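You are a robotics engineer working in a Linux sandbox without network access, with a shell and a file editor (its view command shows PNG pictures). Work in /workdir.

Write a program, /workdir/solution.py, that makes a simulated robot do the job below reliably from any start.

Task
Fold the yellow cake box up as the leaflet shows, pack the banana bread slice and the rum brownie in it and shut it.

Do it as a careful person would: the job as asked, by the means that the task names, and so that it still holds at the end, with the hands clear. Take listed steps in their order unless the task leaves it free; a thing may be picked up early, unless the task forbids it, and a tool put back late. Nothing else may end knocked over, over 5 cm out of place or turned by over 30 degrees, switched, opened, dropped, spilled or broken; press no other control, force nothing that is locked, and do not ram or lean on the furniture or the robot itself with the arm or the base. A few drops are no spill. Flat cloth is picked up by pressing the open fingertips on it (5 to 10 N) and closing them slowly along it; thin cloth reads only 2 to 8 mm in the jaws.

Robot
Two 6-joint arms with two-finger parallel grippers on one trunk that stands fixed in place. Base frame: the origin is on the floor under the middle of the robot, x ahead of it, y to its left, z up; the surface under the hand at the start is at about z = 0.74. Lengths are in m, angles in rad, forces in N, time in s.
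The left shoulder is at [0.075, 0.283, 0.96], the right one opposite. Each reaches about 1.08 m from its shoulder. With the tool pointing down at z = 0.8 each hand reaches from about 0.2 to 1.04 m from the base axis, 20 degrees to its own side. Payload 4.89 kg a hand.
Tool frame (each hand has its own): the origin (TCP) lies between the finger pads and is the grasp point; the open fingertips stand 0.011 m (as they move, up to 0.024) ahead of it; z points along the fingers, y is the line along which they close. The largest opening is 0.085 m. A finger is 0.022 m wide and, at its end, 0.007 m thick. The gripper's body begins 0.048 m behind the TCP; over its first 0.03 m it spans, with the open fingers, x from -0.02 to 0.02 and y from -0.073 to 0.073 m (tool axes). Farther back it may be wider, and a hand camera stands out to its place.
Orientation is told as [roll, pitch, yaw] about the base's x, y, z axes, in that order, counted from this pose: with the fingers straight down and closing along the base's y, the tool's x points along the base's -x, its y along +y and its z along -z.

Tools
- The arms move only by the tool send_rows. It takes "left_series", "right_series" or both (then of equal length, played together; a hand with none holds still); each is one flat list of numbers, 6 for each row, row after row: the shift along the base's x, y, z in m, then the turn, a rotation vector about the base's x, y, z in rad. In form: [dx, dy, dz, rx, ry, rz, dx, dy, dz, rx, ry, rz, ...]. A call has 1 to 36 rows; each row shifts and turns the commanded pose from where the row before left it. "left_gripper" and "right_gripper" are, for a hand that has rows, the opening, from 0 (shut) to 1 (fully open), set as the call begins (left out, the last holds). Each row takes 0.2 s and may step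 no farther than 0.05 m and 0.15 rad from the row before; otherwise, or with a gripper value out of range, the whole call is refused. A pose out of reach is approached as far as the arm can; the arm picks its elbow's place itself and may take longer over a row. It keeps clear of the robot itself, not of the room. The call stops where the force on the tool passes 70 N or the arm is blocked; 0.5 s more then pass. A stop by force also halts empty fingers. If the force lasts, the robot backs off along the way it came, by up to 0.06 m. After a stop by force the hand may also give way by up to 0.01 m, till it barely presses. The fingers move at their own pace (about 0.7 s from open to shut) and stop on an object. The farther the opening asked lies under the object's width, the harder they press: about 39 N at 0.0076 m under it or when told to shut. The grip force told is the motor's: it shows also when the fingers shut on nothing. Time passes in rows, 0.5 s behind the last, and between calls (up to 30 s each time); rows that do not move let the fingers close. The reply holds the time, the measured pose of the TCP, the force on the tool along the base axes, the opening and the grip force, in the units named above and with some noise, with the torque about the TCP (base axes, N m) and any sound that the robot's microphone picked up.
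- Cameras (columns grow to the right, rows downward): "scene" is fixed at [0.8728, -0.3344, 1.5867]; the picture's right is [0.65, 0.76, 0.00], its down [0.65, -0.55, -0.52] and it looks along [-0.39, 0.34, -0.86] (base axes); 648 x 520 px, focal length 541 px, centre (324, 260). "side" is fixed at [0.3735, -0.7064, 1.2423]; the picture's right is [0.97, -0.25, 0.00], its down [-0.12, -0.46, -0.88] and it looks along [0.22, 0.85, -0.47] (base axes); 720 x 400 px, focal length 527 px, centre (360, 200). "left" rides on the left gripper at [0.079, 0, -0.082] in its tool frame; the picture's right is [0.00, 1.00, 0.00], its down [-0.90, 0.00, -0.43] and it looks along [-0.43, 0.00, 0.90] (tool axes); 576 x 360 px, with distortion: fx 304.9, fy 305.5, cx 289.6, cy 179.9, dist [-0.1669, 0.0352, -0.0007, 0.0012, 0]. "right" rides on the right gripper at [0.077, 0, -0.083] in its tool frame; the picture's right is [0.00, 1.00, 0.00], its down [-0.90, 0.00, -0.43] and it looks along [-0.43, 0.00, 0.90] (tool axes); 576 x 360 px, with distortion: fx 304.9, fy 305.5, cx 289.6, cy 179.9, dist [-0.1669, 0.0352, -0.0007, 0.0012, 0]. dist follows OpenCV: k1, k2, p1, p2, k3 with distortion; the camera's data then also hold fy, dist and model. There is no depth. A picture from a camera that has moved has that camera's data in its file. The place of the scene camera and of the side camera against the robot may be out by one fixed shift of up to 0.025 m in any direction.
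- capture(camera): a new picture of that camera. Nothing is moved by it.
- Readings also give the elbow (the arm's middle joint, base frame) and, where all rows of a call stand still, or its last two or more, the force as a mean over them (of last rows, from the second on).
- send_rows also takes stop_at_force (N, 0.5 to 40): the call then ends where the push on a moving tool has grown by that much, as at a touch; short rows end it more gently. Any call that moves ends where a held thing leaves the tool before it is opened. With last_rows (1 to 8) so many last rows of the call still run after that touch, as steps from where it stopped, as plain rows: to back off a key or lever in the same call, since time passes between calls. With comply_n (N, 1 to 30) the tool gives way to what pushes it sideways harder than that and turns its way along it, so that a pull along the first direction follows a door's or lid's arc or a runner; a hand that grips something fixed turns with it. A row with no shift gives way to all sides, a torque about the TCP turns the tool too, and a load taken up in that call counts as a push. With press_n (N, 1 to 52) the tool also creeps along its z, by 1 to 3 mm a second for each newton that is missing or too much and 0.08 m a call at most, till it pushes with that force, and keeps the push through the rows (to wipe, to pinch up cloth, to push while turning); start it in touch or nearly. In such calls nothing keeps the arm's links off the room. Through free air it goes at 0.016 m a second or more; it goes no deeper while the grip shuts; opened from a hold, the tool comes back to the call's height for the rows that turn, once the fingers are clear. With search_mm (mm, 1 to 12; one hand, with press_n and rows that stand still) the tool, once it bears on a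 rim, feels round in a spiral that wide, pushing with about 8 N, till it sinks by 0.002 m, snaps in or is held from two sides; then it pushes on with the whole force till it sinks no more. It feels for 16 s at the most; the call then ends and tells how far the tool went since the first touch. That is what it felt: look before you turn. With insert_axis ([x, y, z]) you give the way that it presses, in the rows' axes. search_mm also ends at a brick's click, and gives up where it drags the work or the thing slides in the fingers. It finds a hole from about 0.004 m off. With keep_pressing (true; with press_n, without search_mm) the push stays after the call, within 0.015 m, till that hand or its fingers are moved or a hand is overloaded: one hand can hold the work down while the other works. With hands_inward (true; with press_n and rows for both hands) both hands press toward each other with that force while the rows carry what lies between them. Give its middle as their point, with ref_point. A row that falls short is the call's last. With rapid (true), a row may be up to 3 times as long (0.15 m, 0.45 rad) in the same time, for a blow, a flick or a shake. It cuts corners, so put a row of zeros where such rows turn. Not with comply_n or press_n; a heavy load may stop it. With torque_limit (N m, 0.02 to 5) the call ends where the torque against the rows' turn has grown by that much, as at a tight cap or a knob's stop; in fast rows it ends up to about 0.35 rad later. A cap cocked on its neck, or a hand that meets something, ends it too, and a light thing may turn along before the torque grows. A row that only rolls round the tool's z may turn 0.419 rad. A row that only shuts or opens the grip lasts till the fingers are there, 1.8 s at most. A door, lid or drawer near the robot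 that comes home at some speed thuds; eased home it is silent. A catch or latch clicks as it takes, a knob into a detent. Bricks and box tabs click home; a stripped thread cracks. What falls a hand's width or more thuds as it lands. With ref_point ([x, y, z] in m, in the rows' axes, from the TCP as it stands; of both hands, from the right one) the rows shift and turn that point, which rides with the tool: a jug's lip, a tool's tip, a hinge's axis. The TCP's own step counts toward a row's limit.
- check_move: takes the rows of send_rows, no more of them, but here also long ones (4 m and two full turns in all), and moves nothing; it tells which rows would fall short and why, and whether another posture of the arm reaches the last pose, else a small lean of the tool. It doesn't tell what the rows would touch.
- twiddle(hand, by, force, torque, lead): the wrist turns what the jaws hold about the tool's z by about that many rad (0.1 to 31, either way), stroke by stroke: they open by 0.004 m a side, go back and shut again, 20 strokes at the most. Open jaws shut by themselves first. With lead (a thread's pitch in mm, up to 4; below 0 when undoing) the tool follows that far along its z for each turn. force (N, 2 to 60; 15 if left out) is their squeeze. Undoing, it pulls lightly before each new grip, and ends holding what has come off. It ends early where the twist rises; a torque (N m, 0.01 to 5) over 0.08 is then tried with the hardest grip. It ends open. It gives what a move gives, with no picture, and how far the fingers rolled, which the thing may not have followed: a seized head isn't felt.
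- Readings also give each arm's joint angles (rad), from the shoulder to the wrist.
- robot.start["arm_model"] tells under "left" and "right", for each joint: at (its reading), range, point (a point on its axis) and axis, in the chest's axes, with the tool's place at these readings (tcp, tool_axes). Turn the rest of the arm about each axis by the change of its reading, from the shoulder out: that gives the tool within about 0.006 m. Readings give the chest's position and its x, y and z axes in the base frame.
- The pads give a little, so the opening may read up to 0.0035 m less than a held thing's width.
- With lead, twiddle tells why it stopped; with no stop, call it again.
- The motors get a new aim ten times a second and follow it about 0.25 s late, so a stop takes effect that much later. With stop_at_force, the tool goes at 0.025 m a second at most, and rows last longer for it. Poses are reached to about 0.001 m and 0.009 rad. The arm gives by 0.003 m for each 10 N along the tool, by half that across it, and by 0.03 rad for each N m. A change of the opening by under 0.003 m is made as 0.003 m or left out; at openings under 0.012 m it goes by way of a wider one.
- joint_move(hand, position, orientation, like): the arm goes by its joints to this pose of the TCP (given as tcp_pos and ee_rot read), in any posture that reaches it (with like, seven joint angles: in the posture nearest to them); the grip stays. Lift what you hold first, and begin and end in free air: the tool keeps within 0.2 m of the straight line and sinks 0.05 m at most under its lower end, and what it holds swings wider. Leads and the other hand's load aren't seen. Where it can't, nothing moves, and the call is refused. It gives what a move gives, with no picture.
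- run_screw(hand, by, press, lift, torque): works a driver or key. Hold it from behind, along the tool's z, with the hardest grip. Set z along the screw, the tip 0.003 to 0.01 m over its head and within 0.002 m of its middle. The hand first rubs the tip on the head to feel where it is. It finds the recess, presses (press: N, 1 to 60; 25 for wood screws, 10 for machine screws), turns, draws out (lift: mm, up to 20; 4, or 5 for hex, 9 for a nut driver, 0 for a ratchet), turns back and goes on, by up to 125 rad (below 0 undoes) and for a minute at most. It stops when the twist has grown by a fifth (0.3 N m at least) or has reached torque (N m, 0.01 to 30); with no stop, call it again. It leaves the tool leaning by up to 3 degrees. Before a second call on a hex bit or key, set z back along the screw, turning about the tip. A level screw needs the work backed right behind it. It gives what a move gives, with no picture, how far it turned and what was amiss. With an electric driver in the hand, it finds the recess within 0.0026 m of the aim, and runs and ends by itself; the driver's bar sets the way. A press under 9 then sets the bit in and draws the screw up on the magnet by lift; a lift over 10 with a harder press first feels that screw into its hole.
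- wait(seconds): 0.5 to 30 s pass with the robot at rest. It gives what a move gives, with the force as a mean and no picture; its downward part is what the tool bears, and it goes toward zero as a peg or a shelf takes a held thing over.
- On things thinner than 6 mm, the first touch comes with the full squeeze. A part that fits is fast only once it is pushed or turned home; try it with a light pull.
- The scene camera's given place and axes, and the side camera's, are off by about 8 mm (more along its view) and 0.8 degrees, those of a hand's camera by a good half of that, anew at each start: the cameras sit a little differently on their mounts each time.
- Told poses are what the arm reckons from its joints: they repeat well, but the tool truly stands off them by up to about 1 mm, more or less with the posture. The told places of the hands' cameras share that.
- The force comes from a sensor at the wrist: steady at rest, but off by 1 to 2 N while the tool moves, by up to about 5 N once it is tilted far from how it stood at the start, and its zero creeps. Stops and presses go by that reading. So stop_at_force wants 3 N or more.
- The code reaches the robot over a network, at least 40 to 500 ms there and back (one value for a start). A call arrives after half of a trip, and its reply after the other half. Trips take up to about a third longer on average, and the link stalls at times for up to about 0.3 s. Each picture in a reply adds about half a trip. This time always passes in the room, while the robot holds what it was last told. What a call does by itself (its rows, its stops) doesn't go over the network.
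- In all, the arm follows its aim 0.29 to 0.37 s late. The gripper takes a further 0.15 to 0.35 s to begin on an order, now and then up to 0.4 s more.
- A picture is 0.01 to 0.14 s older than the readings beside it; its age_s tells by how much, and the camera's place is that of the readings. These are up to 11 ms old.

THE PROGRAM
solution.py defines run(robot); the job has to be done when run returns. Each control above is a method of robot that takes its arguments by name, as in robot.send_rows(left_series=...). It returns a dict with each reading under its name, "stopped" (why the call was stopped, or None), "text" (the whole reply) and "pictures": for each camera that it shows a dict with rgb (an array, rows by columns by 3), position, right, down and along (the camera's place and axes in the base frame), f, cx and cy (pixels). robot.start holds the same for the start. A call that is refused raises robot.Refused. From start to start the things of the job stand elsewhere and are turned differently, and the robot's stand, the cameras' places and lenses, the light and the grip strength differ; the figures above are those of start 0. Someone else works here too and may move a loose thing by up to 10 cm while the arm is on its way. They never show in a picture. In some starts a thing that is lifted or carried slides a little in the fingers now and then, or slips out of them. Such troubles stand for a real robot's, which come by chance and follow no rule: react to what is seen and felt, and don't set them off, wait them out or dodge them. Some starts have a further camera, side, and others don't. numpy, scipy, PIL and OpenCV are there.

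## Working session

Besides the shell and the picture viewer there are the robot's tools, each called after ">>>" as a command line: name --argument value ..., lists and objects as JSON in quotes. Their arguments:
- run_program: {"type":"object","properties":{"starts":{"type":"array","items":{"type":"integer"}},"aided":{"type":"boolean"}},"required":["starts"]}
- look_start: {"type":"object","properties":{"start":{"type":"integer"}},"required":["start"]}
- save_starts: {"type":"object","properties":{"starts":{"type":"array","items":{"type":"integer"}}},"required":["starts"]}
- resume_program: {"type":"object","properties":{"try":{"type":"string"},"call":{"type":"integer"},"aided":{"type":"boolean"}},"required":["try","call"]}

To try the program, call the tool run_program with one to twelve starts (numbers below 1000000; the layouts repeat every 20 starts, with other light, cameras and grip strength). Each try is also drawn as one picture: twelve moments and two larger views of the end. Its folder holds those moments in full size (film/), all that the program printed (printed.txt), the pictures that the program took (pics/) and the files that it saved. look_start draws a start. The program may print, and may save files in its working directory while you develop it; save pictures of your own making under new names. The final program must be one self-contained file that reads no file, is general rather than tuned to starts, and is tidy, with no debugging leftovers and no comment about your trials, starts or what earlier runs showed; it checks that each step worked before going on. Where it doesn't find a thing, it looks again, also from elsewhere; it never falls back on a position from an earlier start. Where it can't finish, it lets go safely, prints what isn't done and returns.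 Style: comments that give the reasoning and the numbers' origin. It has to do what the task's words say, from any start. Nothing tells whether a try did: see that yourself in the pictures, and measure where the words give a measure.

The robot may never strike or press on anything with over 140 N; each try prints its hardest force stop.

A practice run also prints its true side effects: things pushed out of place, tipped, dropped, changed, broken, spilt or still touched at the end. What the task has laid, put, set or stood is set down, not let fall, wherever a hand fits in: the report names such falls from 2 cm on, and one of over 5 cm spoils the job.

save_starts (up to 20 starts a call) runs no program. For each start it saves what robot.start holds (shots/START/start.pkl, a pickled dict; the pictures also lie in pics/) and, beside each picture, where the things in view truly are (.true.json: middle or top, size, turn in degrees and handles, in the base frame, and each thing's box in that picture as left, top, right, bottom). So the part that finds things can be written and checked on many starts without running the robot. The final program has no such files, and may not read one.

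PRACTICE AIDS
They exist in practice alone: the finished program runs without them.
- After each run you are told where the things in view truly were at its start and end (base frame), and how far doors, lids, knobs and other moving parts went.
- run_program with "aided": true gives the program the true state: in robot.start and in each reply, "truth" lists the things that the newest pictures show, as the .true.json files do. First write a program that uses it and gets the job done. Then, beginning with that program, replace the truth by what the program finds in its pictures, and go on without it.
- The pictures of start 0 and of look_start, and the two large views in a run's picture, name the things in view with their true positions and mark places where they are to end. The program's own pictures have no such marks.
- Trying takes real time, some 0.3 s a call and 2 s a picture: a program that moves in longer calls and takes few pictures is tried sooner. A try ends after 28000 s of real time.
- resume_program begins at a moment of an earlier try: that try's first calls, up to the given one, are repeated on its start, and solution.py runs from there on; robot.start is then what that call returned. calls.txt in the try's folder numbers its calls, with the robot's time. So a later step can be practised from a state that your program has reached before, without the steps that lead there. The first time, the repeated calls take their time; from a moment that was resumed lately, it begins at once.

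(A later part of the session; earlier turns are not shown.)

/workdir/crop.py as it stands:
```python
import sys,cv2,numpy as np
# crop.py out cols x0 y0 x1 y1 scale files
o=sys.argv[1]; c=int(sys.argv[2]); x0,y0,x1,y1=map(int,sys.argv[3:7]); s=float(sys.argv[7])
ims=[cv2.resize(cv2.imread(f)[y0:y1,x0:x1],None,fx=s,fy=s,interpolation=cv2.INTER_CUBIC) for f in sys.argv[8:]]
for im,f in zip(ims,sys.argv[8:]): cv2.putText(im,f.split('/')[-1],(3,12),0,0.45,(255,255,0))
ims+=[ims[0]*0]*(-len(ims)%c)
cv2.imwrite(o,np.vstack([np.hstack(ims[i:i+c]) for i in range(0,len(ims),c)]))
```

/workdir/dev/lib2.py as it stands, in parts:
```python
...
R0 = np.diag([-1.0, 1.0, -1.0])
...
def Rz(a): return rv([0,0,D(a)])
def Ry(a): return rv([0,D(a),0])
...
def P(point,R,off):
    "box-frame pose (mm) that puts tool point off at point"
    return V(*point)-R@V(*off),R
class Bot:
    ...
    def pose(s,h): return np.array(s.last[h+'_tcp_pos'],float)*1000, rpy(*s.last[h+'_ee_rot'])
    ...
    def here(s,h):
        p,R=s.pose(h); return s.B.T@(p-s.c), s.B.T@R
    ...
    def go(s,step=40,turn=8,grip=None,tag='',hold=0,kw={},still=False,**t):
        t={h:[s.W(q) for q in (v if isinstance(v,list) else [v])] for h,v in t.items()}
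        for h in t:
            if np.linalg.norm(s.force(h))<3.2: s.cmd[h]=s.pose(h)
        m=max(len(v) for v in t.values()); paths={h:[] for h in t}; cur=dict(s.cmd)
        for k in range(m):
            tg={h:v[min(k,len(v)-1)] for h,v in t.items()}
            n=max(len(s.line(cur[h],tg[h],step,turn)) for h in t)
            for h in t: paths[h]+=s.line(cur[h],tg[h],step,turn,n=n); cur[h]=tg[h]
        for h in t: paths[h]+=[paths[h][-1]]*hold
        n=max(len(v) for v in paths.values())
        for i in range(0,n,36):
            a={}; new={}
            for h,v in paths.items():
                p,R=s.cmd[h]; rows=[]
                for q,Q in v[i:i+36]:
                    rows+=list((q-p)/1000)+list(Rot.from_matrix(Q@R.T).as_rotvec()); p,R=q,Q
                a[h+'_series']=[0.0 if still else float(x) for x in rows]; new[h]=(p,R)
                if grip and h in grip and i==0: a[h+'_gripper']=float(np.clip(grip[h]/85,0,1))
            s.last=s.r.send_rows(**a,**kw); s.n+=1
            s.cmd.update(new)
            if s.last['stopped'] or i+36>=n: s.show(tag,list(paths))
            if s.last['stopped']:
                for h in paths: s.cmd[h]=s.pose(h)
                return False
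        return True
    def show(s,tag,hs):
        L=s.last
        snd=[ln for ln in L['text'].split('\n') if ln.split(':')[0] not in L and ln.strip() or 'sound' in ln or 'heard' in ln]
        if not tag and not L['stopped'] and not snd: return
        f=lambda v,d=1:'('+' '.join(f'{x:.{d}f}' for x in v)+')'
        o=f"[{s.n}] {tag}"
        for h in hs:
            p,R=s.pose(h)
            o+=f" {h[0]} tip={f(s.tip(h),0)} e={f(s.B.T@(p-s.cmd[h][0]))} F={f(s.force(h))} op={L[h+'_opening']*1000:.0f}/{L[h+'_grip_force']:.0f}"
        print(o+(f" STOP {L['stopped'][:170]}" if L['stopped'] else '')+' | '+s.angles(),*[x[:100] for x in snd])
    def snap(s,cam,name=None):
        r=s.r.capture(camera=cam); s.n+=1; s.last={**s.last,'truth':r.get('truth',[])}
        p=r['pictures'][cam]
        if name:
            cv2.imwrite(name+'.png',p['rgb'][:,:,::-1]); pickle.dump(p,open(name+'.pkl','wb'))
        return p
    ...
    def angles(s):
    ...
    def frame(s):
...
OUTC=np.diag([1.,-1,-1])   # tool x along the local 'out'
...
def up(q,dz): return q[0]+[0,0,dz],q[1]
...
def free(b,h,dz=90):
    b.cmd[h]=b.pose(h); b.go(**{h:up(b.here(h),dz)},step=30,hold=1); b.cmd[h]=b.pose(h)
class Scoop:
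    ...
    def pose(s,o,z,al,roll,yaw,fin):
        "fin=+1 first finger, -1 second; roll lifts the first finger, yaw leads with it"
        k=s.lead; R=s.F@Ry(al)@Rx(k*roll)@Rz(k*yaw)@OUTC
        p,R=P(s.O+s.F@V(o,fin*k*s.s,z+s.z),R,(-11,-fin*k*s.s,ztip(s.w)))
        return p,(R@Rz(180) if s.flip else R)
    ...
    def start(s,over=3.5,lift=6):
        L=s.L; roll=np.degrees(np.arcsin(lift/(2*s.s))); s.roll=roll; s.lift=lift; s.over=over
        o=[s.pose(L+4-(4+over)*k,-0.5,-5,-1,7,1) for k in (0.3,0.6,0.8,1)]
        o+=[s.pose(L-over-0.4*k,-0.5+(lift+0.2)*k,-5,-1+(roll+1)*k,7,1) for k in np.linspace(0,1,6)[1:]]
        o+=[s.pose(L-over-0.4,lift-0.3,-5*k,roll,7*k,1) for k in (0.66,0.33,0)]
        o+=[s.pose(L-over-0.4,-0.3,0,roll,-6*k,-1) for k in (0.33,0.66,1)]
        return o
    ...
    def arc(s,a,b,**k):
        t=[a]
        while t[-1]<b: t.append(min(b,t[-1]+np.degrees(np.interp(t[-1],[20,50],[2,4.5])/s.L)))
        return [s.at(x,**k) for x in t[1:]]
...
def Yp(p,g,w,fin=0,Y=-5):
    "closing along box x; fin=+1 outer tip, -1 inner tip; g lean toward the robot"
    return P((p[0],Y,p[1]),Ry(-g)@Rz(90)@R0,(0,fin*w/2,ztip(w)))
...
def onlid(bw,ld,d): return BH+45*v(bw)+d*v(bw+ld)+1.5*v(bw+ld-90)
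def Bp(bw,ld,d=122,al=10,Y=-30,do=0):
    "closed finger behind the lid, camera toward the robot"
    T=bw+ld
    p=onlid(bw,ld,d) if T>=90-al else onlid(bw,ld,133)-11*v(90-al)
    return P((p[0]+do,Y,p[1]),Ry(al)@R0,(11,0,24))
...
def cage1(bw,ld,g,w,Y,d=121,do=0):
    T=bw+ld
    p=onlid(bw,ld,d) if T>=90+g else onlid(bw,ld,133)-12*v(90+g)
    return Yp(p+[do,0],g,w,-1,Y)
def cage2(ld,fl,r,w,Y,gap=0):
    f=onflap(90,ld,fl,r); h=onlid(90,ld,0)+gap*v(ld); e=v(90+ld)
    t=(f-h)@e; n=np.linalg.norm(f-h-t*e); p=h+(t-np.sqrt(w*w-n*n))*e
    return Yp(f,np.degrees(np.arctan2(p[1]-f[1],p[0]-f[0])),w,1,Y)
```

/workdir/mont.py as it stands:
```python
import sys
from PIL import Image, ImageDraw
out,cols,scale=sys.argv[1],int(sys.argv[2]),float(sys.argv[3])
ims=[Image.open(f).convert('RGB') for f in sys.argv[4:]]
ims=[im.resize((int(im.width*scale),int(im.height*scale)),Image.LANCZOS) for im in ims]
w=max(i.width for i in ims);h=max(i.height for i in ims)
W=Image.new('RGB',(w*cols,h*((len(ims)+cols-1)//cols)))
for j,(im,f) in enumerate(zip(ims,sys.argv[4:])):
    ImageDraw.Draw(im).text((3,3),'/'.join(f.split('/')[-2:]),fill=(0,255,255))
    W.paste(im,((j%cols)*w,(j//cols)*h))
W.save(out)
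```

>>> resume_program --try "041_start7" --call 256 --aided true

```text
start 7: the program ran to its end; ended at 734 s after 24 calls; force stops 0; side effects: cake box front is still touched; cake box roll is still touched; cake box lid is still touched; picture: runs/043_start7/film.png
truly, at the start (base frame, m): yellow cake box middle [0.56, -0.007, 0.741], turned -87.0 degrees; banana bread slice middle [0.641, 0.279, 0.757], turned -108.0 degrees; yellow cake box inside top [0.562, -0.006, 0.743], turned -87.0 degrees; rum brownie middle [0.61, -0.298, 0.758], turned 121.0 degrees; white cake board middle [0.61, -0.298, 0.744], turned 117.0 degrees; yellow cake box right back ear middle [0.659, -0.111, 0.741], turned to 0.0 degrees (shut 90.0, open 0.0); yellow cake box right side middle [0.566, -0.116, 0.741], turned to 0.0 degrees (shut 90.0, open 0.0); yellow cake box right lid wing middle [0.751, -0.096, 0.741], turned to 0.0 degrees (shut 90.0, open 0.0); yellow cake box right front ear middle [0.469, -0.12, 0.741], turned to -0.0 degrees (shut 90.0, open 0.0); yellow cake box left side middle [0.555, 0.102, 0.741], turned to 0.0 degrees (shut 90.0, open 0.0); yellow cake box left front ear middle [0.458, 0.098, 0.741], turned to -0.0 degrees (shut 90.0, open 0.0); yellow cake box left back ear middle [0.649, 0.107, 0.741], turned to 0.0 degrees (shut 90.0, open 0.0); green cake board middle [0.641, 0.279, 0.744], turned -104.0 degrees; yellow cake box back wall middle [0.655, -0.002, 0.741], turned to -0.0 degrees (shut 90.0, open 0.0); yellow cake box front wall middle [0.466, -0.011, 0.741], turned to -0.0 degrees (shut 90.0, open 0.0); yellow cake box lid middle [0.743, 0.002, 0.741], turned to 0.0 degrees (shut 90.0, open 0.0)
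truly, at the end (base frame, m): yellow cake box middle [0.567, -0.004, 0.741], turned -88.0 degrees; banana bread slice middle [0.641, 0.279, 0.757], turned -108.0 degrees; yellow cake box inside top [0.569, -0.004, 0.743], turned -88.0 degrees; rum brownie middle [0.61, -0.298, 0.758], turned 121.0 degrees; yellow cake box wall top middle [0.5, -0.006, 0.786], turned to 91.8 degrees (shut 90.0, open 0.0); yellow cake box lid flap middle [0.512, -0.006, 0.803], turned to 101.8 degrees (shut 90.0, open 0.0); yellow cake box lid middle [0.577, -0.004, 0.804], turned to 79.0 degrees (shut 90.0, open 0.0); yellow cake box front wall middle [0.496, -0.006, 0.764], turned to 90.5 degrees (shut 90.0, open 0.0); yellow cake box inner wall middle [0.503, -0.006, 0.764], turned to 87.2 degrees (shut 90.0, open 0.0); yellow cake box left front ear middle [0.497, 0.052, 0.764], turned to 90.0 degrees (shut 90.0, open 0.0); yellow cake box right lid wing middle [0.573, -0.083, 0.788], turned to 101.1 degrees (shut 90.0, open 0.0); yellow cake box right side middle [0.57, -0.091, 0.764], turned to 89.7 degrees (shut 90.0, open 0.0); yellow cake box right back ear middle [0.636, -0.064, 0.764], turned to 92.9 degrees (shut 90.0, open 0.0); yellow cake box back wall middle [0.64, -0.002, 0.764], turned to 86.1 degrees (shut 90.0, open 0.0); yellow cake box left lid wing middle [0.568, 0.074, 0.788], turned to 101.5 degrees (shut 90.0, open 0.0); yellow cake box left side middle [0.565, 0.082, 0.764], turned to 89.7 degrees (shut 90.0, open 0.0)
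truly, parts that move: yellow cake box right back ear turns from 90 (shut) to 0 (open) degrees: 0 at the start, 0 to 93.4 on the way, 92.9 at the end; yellow cake box right side turns from 90 (shut) to 0 (open) degrees: 0 at the start, 0 to 89.7 on the way, 89.7 at the end; yellow cake box right lid wing turns from 90 (shut) to 0 (open) degrees: 0 at the start, 0 to 101.2 on the way, 101.1 at the end; yellow cake box right front ear turns from 90 (shut) to 0 (open) degrees: -0 at the start, -0 to -0 on the way, -0 at the end; yellow cake box left side turns from 90 (shut) to 0 (open) degrees: 0 at the start, 0 to 89.7 on the way, 89.7 at the end; yellow cake box left front ear turns from 90 (shut) to 0 (open) degrees: -0 at the start, -0 to 90.1 on the way, 90 at the end; yellow cake box left back ear turns from 90 (shut) to 0 (open) degrees: 0 at the start, 0 to 93.1 on the way, 93.1 at the end; yellow cake box back wall turns from 90 (shut) to 0 (open) degrees: -0 at the start, -0 to 90.7 on the way, 86.1 at the end
frame [566.6  -3.8 740. ] 1.63
[2] back r tip=(251 -30 42) e=(-0.5 -0.1 -0.2) F=(0.0 0.0 1.9) op=30/0 | BW=18 FW=89 IW=87 LBE=93 LF=102 LFE=90 LS=90 RBE=93 RLW=101 RS=90 WT=92
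[6] hold l tip=(-77 10 45) e=(1.2 0.1 -0.7) F=(-3.7 8.4 32.0) op=0/23 | FW=91 LLW=102
[7] arc r tip=(178 -30 146) e=(0.6 0.1 -0.1) F=(1.5 -0.9 2.3) op=30/0 | Ld=10
[8] shut r tip=(172 -30 142) e=(-0.2 -0.2 0.3) F=(1.6 0.2 1.8) op=0/23 | 
[9] bw r tip=(30 -30 156) e=(0.1 -0.1 0.0) F=(1.4 -1.8 2.5) op=0/24 | BW=91 Ld=25
[10] lid90,35 r tip=(21 -30 136) e=(0.2 0.3 -0.2) F=(1.0 -0.0 3.0) op=0/23 STOP stopped in row 3 (right hand): the held thing left the tool; the commanded pose is now the measured one | Ld=34
[11] lid90,50 r tip=(-1 -29 118) e=(0.0 0.4 0.3) F=(1.8 -0.9 1.7) op=0/23 | Ld=49
[12] lid89,62 r tip=(1 -31 91) e=(0.2 -0.8 0.1) F=(-1.0 -0.1 3.5) op=0/22 | Ld=60
[13] lid87,70 r tip=(-2 -31 83) e=(0.0 -0.8 0.4) F=(-0.7 0.3 3.9) op=0/23 | Ld=65
[14] lid86,76 r tip=(-4 -30 74) e=(0.3 -0.4 0.1) F=(-0.9 -0.7 3.4) op=0/23 | Ld=70
[15] lid86,80 r tip=(-6 -30 68) e=(-0.0 -0.3 -0.1) F=(-0.1 -0.6 3.0) op=0/23 | Ld=75
[17] lid87,84 r tip=(-9 -30 60) e=(0.1 0.5 0.4) F=(0.1 -0.3 3.4) op=0/23 STOP stopped in row 5 (right hand): the held thing left the tool; the commanded pose is now the measured one | Ld=81
[18] lid89,87 r tip=(-12 -30 53) e=(-0.1 0.1 0.9) F=(0.8 0.4 3.7) op=0/23 | Ld=88
[19] lid90,90 r tip=(-12 -30 46) e=(0.2 -0.2 1.0) F=(-0.3 -1.6 5.4) op=0/23 | Ld=93
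[20] lid90,92 r tip=(-12 -30 46) e=(0.2 -0.3 4.0) F=(-1.7 -2.4 13.1) op=0/23 | 
[22] off r tip=(-13 -30 71) e=(-0.7 0.4 -24.6) F=(-0.2 -0.9 1.7) op=0/23 STOP stopped in row 8 (right hand): the held thing left the tool; the commanded pose is now the measured one | BW=86 Ld=79
```

```bash
cd /workdir
python3 - <<'E'
s=open('dev/lib2.py').read()
old=s[s.index("        for i in range(0,n,36):"):s.index("    def show(")]
new='''        i=0
        while i<n:
            a={}; new={}
            for h,v in paths.items():
                p,R=s.cmd[h]; rows=[]
                for q,Q in v[i:i+36]:
                    rows+=list((q-p)/1000)+list(Rot.from_matrix(Q@R.T).as_rotvec()); p,R=q,Q
                a[h+'_series']=[0.0 if still else float(x) for x in rows]; new[h]=(p,R)
                if grip and h in grip and i==0: a[h+'_gripper']=float(np.clip(grip[h]/85,0,1))
            s.last=s.r.send_rows(**a,**kw); s.n+=1
            s.cmd.update(new); st=s.last['stopped']
            if st:
                for h in paths: s.cmd[h]=s.pose(h)
                if 'held thing' in st:
                    i+=max(1,int(st.split('row ')[1].split()[0])-1)
                    if i<n: continue
                s.show(tag,list(paths)); return False
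            i+=36
        s.show(tag,list(paths))
        return True
'''
open('dev/lib2.py','w').write(s.replace(old,new))
E
cat > dev/e25.py <<'E'
def run(robot):
    b=Bot(robot); b.snap('side'); b.frame(); w=56; Y=-15
    q=b.here('right'); b.go(right=(q[0]+[25,0,-15],q[1]))
    free(b,'left',110)
    R=Ry(-12)@R0@Rz(0); q=P((-73,10,48.2),R,(-6,0,24))
    b.go(left=[up(q,70),up(q,10)]); b.go(left=up(q,-1),step=4)
    b.go(left=up(q,-1),hold=6,tag='hold',kw=dict(press_n=40,keep_pressing=True,insert_axis=[0,0,-1]),still=True)
    S=Scoop(0,(71.7,-30,0),192,w=0,flip=True); S.start(); S.roll=0
    b.go(right=S.arc(24,75,amax=5)[::2],hold=1,tag='raise')
    b.go(right=S.arc(30,75,amax=5)[::-3],hold=1,tag='back')
    b.go(right=[Bp(25,0,do=25,al=5)]+[Bp(a,a/9,al=5) for a in np.linspace(25,90,10)],hold=2,tag='bw')
    b.go(right=[Bp(90,30,al=5),Bp(90,50,110,al=5)],hold=25,tag='ld')
    b.go(right=[Bp(a,0.4*a,al=5) for a in np.linspace(90,40,6)]+[up(Bp(40,16,al=5,do=15),60)],hold=1,tag='back')
    free(b,'left',60)
    R=Ry(-25)@Rz(90)@Ry(20)@OUTC; q=P((-69,78,48),R,(11,3,24))
    b.go(left=[up(q,70),up(q,10)]); b.go(left=up(q,-1),step=4)
    b.go(left=up(q,-1),hold=6,tag='hold',kw=dict(press_n=25,keep_pressing=True,insert_axis=[0,0,-1]),still=True)
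    q=cage1(45,25,-10,w,Y,do=15)
    b.go(right=[up(q,60),q],grip={'right':w},tag='over')
    b.go(right=[cage1(a,0.42*a+6,-10,w,Y) for a in np.linspace(45,90,8)],hold=1,tag='bw')
    b.go(right=[cage1(90,48,-10,w,Y),cage1(90,56,-10,w,Y,118)],step=10,hold=1,tag='ld')
    b.snap('side','s1')
    for ld,fl,r in ((58,42,32),(60,60,29),(64,80,28),(68,104,28),(73,106,26),(78,102,20)):
        b.go(right=cage2(ld,fl,r,w,Y),step=4,turn=4,hold=2,tag=f'{ld},{fl}')
    b.snap('side','s2')
    for ld in (83,88,92):
        p=onlid(90,ld,80); b.go(right=Yp(p,np.degrees(np.arcsin((p[1]-54)/w)),w,-1,Y),step=3,turn=3,hold=2,tag=f'lid{ld}')
    b.go(right=up(b.here('right'),60),step=5,hold=2,tag='off')
    b.last={**b.last,**robot.wait(seconds=5)}; b.snap('side','s3'); print(b.angles())
E
cat dev/lib2.py dev/e25.py > solution.py
```

```text
(no output)
```

>>> resume_program --try "037_start7" --call 247 --aided true

```text
start 7: the program ran to its end; ended at 736 s after 34 calls; force stops 0; side effects: cake box front is still touched; cake box roll is still touched; picture: runs/044_start7/film.png
truly, at the start (base frame, m): yellow cake box middle [0.56, -0.007, 0.741], turned -87.0 degrees; banana bread slice middle [0.641, 0.279, 0.757], turned -108.0 degrees; yellow cake box inside top [0.562, -0.006, 0.743], turned -87.0 degrees; rum brownie middle [0.61, -0.298, 0.758], turned 121.0 degrees; white cake board middle [0.61, -0.298, 0.744], turned 117.0 degrees; yellow cake box right back ear middle [0.659, -0.111, 0.741], turned to 0.0 degrees (shut 90.0, open 0.0); yellow cake box right side middle [0.566, -0.116, 0.741], turned to 0.0 degrees (shut 90.0, open 0.0); yellow cake box right lid wing middle [0.751, -0.096, 0.741], turned to 0.0 degrees (shut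 90.0, open 0.0); yellow cake box right front ear middle [0.469, -0.12, 0.741], turned to -0.0 degrees (shut 90.0, open 0.0); yellow cake box left side middle [0.555, 0.102, 0.741], turned to 0.0 degrees (shut 90.0, open 0.0); yellow cake box left front ear middle [0.458, 0.098, 0.741], turned to -0.0 degrees (shut 90.0, open 0.0); yellow cake box left back ear middle [0.649, 0.107, 0.741], turned to 0.0 degrees (shut 90.0, open 0.0); green cake board middle [0.641, 0.279, 0.744], turned -104.0 degrees; yellow cake box back wall middle [0.655, -0.002, 0.741], turned to -0.0 degrees (shut 90.0, open 0.0); yellow cake box front wall middle [0.466, -0.011, 0.741], turned to -0.0 degrees (shut 90.0, open 0.0); yellow cake box lid middle [0.743, 0.002, 0.741], turned to 0.0 degrees (shut 90.0, open 0.0)
truly, at the end (base frame, m): yellow cake box middle [0.568, -0.005, 0.742], turned -88.0 degrees; banana bread slice middle [0.641, 0.279, 0.757], turned -108.0 degrees; yellow cake box inside top [0.569, -0.004, 0.743], turned -88.0 degrees; rum brownie middle [0.61, -0.298, 0.758], turned 121.0 degrees; yellow cake box lid flap middle [0.51, -0.006, 0.802], turned to 91.6 degrees (shut 90.0, open 0.0); yellow cake box wall top middle [0.5, -0.007, 0.786], turned to 91.7 degrees (shut 90.0, open 0.0); yellow cake box lid middle [0.578, -0.004, 0.803], turned to 79.8 degrees (shut 90.0, open 0.0); yellow cake box left lid wing middle [0.569, 0.074, 0.788], turned to 100.9 degrees (shut 90.0, open 0.0); yellow cake box front wall middle [0.496, -0.007, 0.764], turned to 89.7 degrees (shut 90.0, open 0.0); yellow cake box inner wall middle [0.503, -0.007, 0.764], turned to 87.4 degrees (shut 90.0, open 0.0); yellow cake box left side middle [0.565, 0.082, 0.764], turned to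 89.6 degrees (shut 90.0, open 0.0); yellow cake box right lid wing middle [0.574, -0.083, 0.788], turned to 100.5 degrees (shut 90.0, open 0.0); yellow cake box right front ear middle [0.501, -0.065, 0.764], turned to 89.6 degrees (shut 90.0, open 0.0); yellow cake box right side middle [0.571, -0.091, 0.764], turned to 89.6 degrees (shut 90.0, open 0.0); yellow cake box back wall middle [0.641, -0.002, 0.764], turned to 85.7 degrees (shut 90.0, open 0.0); yellow cake box right back ear middle [0.638, -0.063, 0.764], turned to 89.3 degrees (shut 90.0, open 0.0)
truly, parts that move: yellow cake box right back ear turns from 90 (shut) to 0 (open) degrees: 0 at the start, 0 to 96 on the way, 89.3 at the end; yellow cake box right side turns from 90 (shut) to 0 (open) degrees: 0 at the start, 0 to 89.6 on the way, 89.6 at the end; yellow cake box right lid wing turns from 90 (shut) to 0 (open) degrees: 0 at the start, 0 to 101.2 on the way, 100.5 at the end; yellow cake box right front ear turns from 90 (shut) to 0 (open) degrees: -0 at the start, -0 to 89.6 on the way, 89.6 at the end; yellow cake box left side turns from 90 (shut) to 0 (open) degrees: 0 at the start, 0 to 89.6 on the way, 89.6 at the end; yellow cake box left front ear turns from 90 (shut) to 0 (open) degrees: -0 at the start, -0 to -0 on the way, -0 at the end; yellow cake box left back ear turns from 90 (shut) to 0 (open) degrees: 0 at the start, 0 to 95.8 on the way, 89.3 at the end; yellow cake box back wall turns from 90 (shut) to 0 (open) degrees: -0 at the start, -0 to 90.7 on the way, 85.7 at the end
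frame [566.8  -3.6 740. ] 1.99
[6] hold l tip=(-77 9 46) e=(1.5 -0.6 -0.5) F=(-4.2 5.8 31.0) op=0/23 | FW=91 IW=87 LBE=93 LF=49 LLW=102 LS=90 Ld=7 RBE=93 RLW=101 RS=90 WT=92
[7] raise r tip=(134 -31 177) e=(-0.5 -0.7 0.3) F=(2.4 0.7 2.9) op=0/23 | BW=53 LF=62 Ld=22
[8] back r tip=(243 -31 94) e=(-0.6 -1.0 0.3) F=(1.1 -0.4 1.7) op=0/23 | BW=21 LF=56 Ld=8
[9] bw r tip=(63 -30 166) e=(0.4 0.4 -0.2) F=(0.8 -0.7 1.2) op=0/24 | BW=83 LF=49 Ld=19
[10] ld r tip=(-1 -30 117) e=(-0.6 -0.3 -0.5) F=(0.8 -0.7 1.8) op=0/23 | BW=91 Ld=49
[11] back r tip=(207 -30 188) e=(-0.2 -0.2 0.2) F=(0.2 0.1 0.9) op=0/26 | BW=47 Ld=25
[15] hold l tip=(-72 68 50) e=(0.5 0.1 0.7) F=(-1.4 3.5 21.2) op=0/24 | 
[16] over r tip=(135 -14 151) e=(-0.4 1.0 -0.2) F=(-0.5 -0.4 1.8) op=56/0 | 
[17] bw r tip=(-38 -15 140) e=(0.6 -0.4 -0.3) F=(0.4 -0.2 1.7) op=56/0 | BW=91 Ld=42
[18] ld r tip=(-53 -15 119) e=(-0.2 0.3 0.5) F=(0.8 0.3 1.5) op=56/0 | Ld=54
[20] 58,42 r tip=(-44 -15 108) e=(0.8 0.2 -0.2) F=(-0.1 -0.2 3.3) op=56/1 | Ld=56
[21] 60,60 r tip=(-42 -15 99) e=(-0.2 0.0 -0.0) F=(0.2 0.1 1.8) op=56/0 | LF=59 Ld=60
[22] 64,80 r tip=(-38 -15 86) e=(-0.1 -0.0 0.2) F=(0.2 0.2 2.1) op=56/0 | BW=84 LF=68 Ld=70
[23] 68,104 r tip=(-30 -15 74) e=(-0.3 0.3 0.2) F=(-1.1 0.4 2.6) op=57/1 | LBE=89 LF=91 Ld=73 RBE=89
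[24] 73,106 r tip=(-30 -15 65) e=(-0.3 -0.1 -0.3) F=(-2.2 0.1 3.0) op=57/2 | BW=85 LF=93 Ld=78
[25] 78,102 r tip=(-31 -15 63) e=(1.0 -0.2 3.0) F=(-0.8 -0.8 8.0) op=58/4 | LF=90 Ld=79
[28] lid83 r tip=(-30 -15 65) e=(4.8 0.1 8.3) F=(4.7 -1.2 17.8) op=58/7 | FW=89 LF=88
[29] lid88 r tip=(-30 -15 66) e=(5.2 0.0 12.7) F=(4.2 -3.6 28.4) op=61/26 | BW=91 FW=90 LBE=91 LF=96 Ld=74 RBE=91
[30] lid92 r tip=(-33 -15 60) e=(2.8 0.2 9.0) F=(6.7 -1.4 28.2) op=64/14 | LBE=96 RBE=96 WT=93
[32] off r tip=(-33 -15 118) e=(-0.1 -0.5 -0.2) F=(-0.3 -0.2 1.4) op=56/0 | BW=86 LBE=89 LF=92 Ld=80 RBE=89 WT=92
box=[ 1. -1.  0.],0,0
```

```bash
cd /workdir; python3 crop.py v/a.png 3 290 100 540 310 2 runs/044_start7/s1.png runs/044_start7/s2.png runs/044_start7/s3.png; tail -2 runs/044_start7/calls.txt
cat > dev/e28.py <<'E'
def run(robot):
    b=Bot(robot); b.snap('side'); b.frame()
    b.go(right=Bp(86,70,100,al=0,Y=-25),grip={'right':0},hold=3)
    for bw,ld in ((86,80),(88,84),(90,87),(90,90),(90,92)):
        b.go(right=Bp(bw,ld,100,al=0,Y=-25),step=3,hold=2,tag=f'lid{bw},{ld}')
    b.go(right=up(b.here('right'),60),step=4,hold=2,tag='off')
    b.last={**b.last,**robot.wait(seconds=10)}; b.snap('side','s2'); print(b.angles())
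    free(b,'left',150); free(b,'right',150)
    b.last={**b.last,**robot.wait(seconds=30)}; b.snap('side','s3'); b.seen={}; print(b.angles())
E
cat dev/lib2.py dev/e28.py > solution.py
```

```text
280 736.0 s wait
281 736.1 s capture
```

View /workdir/v/a.png

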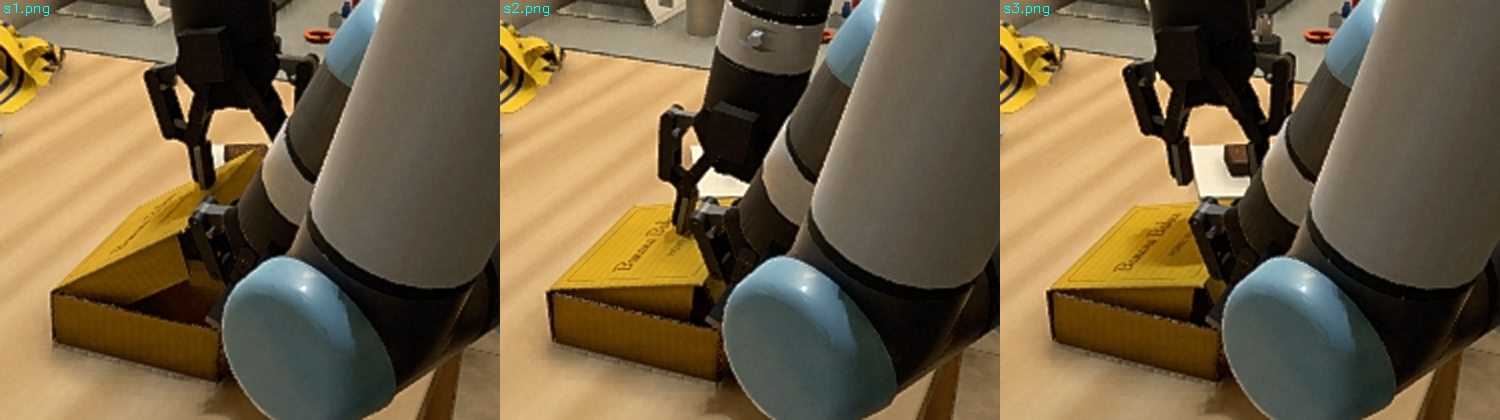

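>>> resume_program --try "044_start7" --call 281 --aided true

```text
start 7: the program ran to its end; ended at 800 s after 14 calls; force stops 0; side effects: none; picture: runs/045_start7/film.png
truly, at the start (base frame, m): yellow cake box middle [0.56, -0.007, 0.741], turned -87.0 degrees; banana bread slice middle [0.641, 0.279, 0.757], turned -108.0 degrees; yellow cake box inside top [0.562, -0.006, 0.743], turned -87.0 degrees; rum brownie middle [0.61, -0.298, 0.758], turned 121.0 degrees; white cake board middle [0.61, -0.298, 0.744], turned 117.0 degrees; yellow cake box right back ear middle [0.659, -0.111, 0.741], turned to 0.0 degrees (shut 90.0, open 0.0); yellow cake box right side middle [0.566, -0.116, 0.741], turned to 0.0 degrees (shut 90.0, open 0.0); yellow cake box right lid wing middle [0.751, -0.096, 0.741], turned to 0.0 degrees (shut 90.0, open 0.0); yellow cake box right front ear middle [0.469, -0.12, 0.741], turned to -0.0 degrees (shut 90.0, open 0.0); yellow cake box left side middle [0.555, 0.102, 0.741], turned to 0.0 degrees (shut 90.0, open 0.0); yellow cake box left front ear middle [0.458, 0.098, 0.741], turned to -0.0 degrees (shut 90.0, open 0.0); yellow cake box left back ear middle [0.649, 0.107, 0.741], turned to 0.0 degrees (shut 90.0, open 0.0); green cake board middle [0.641, 0.279, 0.744], turned -104.0 degrees; yellow cake box back wall middle [0.655, -0.002, 0.741], turned to -0.0 degrees (shut 90.0, open 0.0); yellow cake box front wall middle [0.466, -0.011, 0.741], turned to -0.0 degrees (shut 90.0, open 0.0); yellow cake box lid middle [0.743, 0.002, 0.741], turned to 0.0 degrees (shut 90.0, open 0.0)
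truly, at the end (base frame, m): yellow cake box middle [0.568, -0.005, 0.742], turned -88.0 degrees; banana bread slice middle [0.641, 0.279, 0.757], turned -108.0 degrees; yellow cake box inside top [0.57, -0.005, 0.743], turned -88.0 degrees; rum brownie middle [0.61, -0.298, 0.758], turned 121.0 degrees; yellow cake box wall top middle [0.499, -0.007, 0.786], turned to 91.7 degrees (shut 90.0, open 0.0); yellow cake box front wall middle [0.496, -0.007, 0.764], turned to 89.4 degrees (shut 90.0, open 0.0); yellow cake box inner wall middle [0.503, -0.007, 0.764], turned to 87.4 degrees (shut 90.0, open 0.0); yellow cake box lid flap middle [0.508, -0.007, 0.764], turned to 85.3 degrees (shut 90.0, open 0.0); yellow cake box left lid wing middle [0.57, 0.074, 0.768], turned to 100.7 degrees (shut 90.0, open 0.0); yellow cake box lid middle [0.575, -0.005, 0.785], turned to 94.3 degrees (shut 90.0, open 0.0); yellow cake box left side middle [0.565, 0.082, 0.764], turned to 89.6 degrees (shut 90.0, open 0.0); yellow cake box left back ear middle [0.635, 0.058, 0.764], turned to 89.4 degrees (shut 90.0, open 0.0); yellow cake box back wall middle [0.64, -0.003, 0.764], turned to 87.4 degrees (shut 90.0, open 0.0); yellow cake box right lid wing middle [0.575, -0.084, 0.768], turned to 100.4 degrees (shut 90.0, open 0.0); yellow cake box right side middle [0.57, -0.092, 0.764], turned to 89.6 degrees (shut 90.0, open 0.0); yellow cake box right back ear middle [0.638, -0.064, 0.764], turned to 89.4 degrees (shut 90.0, open 0.0)
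truly, parts that move: yellow cake box right back ear turns from 90 (shut) to 0 (open) degrees: 0 at the start, 0 to 96 on the way, 89.4 at the end; yellow cake box right side turns from 90 (shut) to 0 (open) degrees: 0 at the start, 0 to 89.6 on the way, 89.6 at the end; yellow cake box right lid wing turns from 90 (shut) to 0 (open) degrees: 0 at the start, 0 to 101.2 on the way, 100.4 at the end; yellow cake box right front ear turns from 90 (shut) to 0 (open) degrees: -0 at the start, -0 to -0 on the way, -0 at the end; yellow cake box left side turns from 90 (shut) to 0 (open) degrees: 0 at the start, 0 to 89.6 on the way, 89.6 at the end; yellow cake box left front ear turns from 90 (shut) to 0 (open) degrees: -0 at the start, -0 to -0 on the way, -0 at the end; yellow cake box left back ear turns from 90 (shut) to 0 (open) degrees: 0 at the start, 0 to 95.8 on the way, 89.4 at the end; yellow cake box back wall turns from 90 (shut) to 0 (open) degrees: -0 at the start, -0 to 90.7 on the way, 87.4 at the end
frame [567.8  -4.6 740. ] 1.99
[3] lid86,80 r tip=(-11 -24 73) e=(-0.3 0.6 0.9) F=(1.0 -0.1 2.4) op=0/22 | BW=86 FW=89 IW=87 LBE=89 LF=91 LLW=101 LS=90 Ld=80 RBE=89 RLW=100 RS=90 WT=92
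[4] lid88,84 r tip=(-14 -25 62) e=(0.6 0.1 0.2) F=(1.7 0.6 2.8) op=0/22 | Ld=85
[5] lid90,87 r tip=(-16 -25 53) e=(0.6 0.1 -0.5) F=(1.7 -0.1 2.5) op=0/23 | BW=87 LF=89 Ld=90
[6] lid90,90 r tip=(-17 -25 48) e=(0.3 -0.0 -0.5) F=(1.3 -0.3 2.5) op=0/23 | LF=87 Ld=93
[7] lid90,92 r tip=(-18 -25 45) e=(-0.3 -0.2 0.6) F=(1.4 -0.1 3.4) op=0/23 | LF=85 Ld=94
[8] off r tip=(-18 -25 106) e=(-0.1 0.2 0.6) F=(1.1 -0.0 0.1) op=0/25 | 

BW=87 FW=89 IW=87 LBE=89 LF=85 LLW=101 LS=90 Ld=94 RBE=89 RLW=100 RS=90 WT=92
```

```bash
cd /workdir
python3 mont.py v/a.png 5 0.6 $(for k in $(seq 0 19); do echo shots/$k/pics/000_scene.png; done); cat lay.py
```

```text
import json,pickle,numpy as np,cv2
OUT=np.array([(-168,0),(-165,82),(-117,83.5),(-117,88),(-126,89),(-126,120),(-104,130.5),(-68,132),(68,132),(97,130.5),(119,120),(119,89),(122,82),(160,120),(230,120),(243,82),(250,76),(286,66),(286,0)])/1000
OUT=np.r_[OUT,OUT[::-1]*[1,-1]]
W=np.full((4*400,5*390,3),255,np.uint8)
for i in range(20):
    T={}
    for c in ['scene','right','left','side']:
        for t in json.load(open(f'shots/{i}/pics/000_{c}.true.json'))['things']: T[t['name']]=t
    b=T['yellow cake box']; c=np.array(b['centre'][:2]); a=np.radians(b['yaw']+90)
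    R=lambda a:np.array([[np.cos(a),-np.sin(a)],[np.sin(a),np.cos(a)]])
    im=W[(i//5)*400:(i//5+1)*400,(i%5)*390:(i%5+1)*390]
    px=lambda P:np.round(np.c_[195-P[:,1]*420,270-P[:,0]*420]).astype(np.int32)
    cv2.polylines(im,[px(OUT)],True,(0,150,200),1); s=f'{i} yaw {np.degrees(a):.0f}'
    for n in ['white cake board','green cake board','banana bread slice','rum brownie','box leaflet']:
        if n not in T: continue
        t=T[n]; q=np.array([(1,1),(1,-1),(-1,-1),(-1,1)])*np.array(t['size'][:2])/2
        P=(q@R(np.radians(t['yaw'])).T+t['centre'][:2]-c)@R(a)
        cv2.polylines(im,[px(P)],True,(0,0,0),1)
        if 'board' in n:
            D=np.concatenate([np.linspace(P[k],P[(k+1)%4],100) for k in range(4)])
            g=[(abs(D[(abs(D[:,0]-x)<0.012),1]).min()-0.132)*1000 if (abs(D[:,0]-x)<0.012).any() else 999 for x in (-0.06,-0.03,0,0.03,0.06)]
            s+=f' {n[:5]} {np.round(g).astype(int)}'
    print(s); cv2.putText(im,str(i),(5,20),0,0.7,(0,0,255))
    cv2.line(im,*[tuple(p) for p in px((np.array([[0.25,0.2],[0.25,-0.2]])-c)@R(a))],(200,200,200))
cv2.imwrite('v/a.png',W)
```

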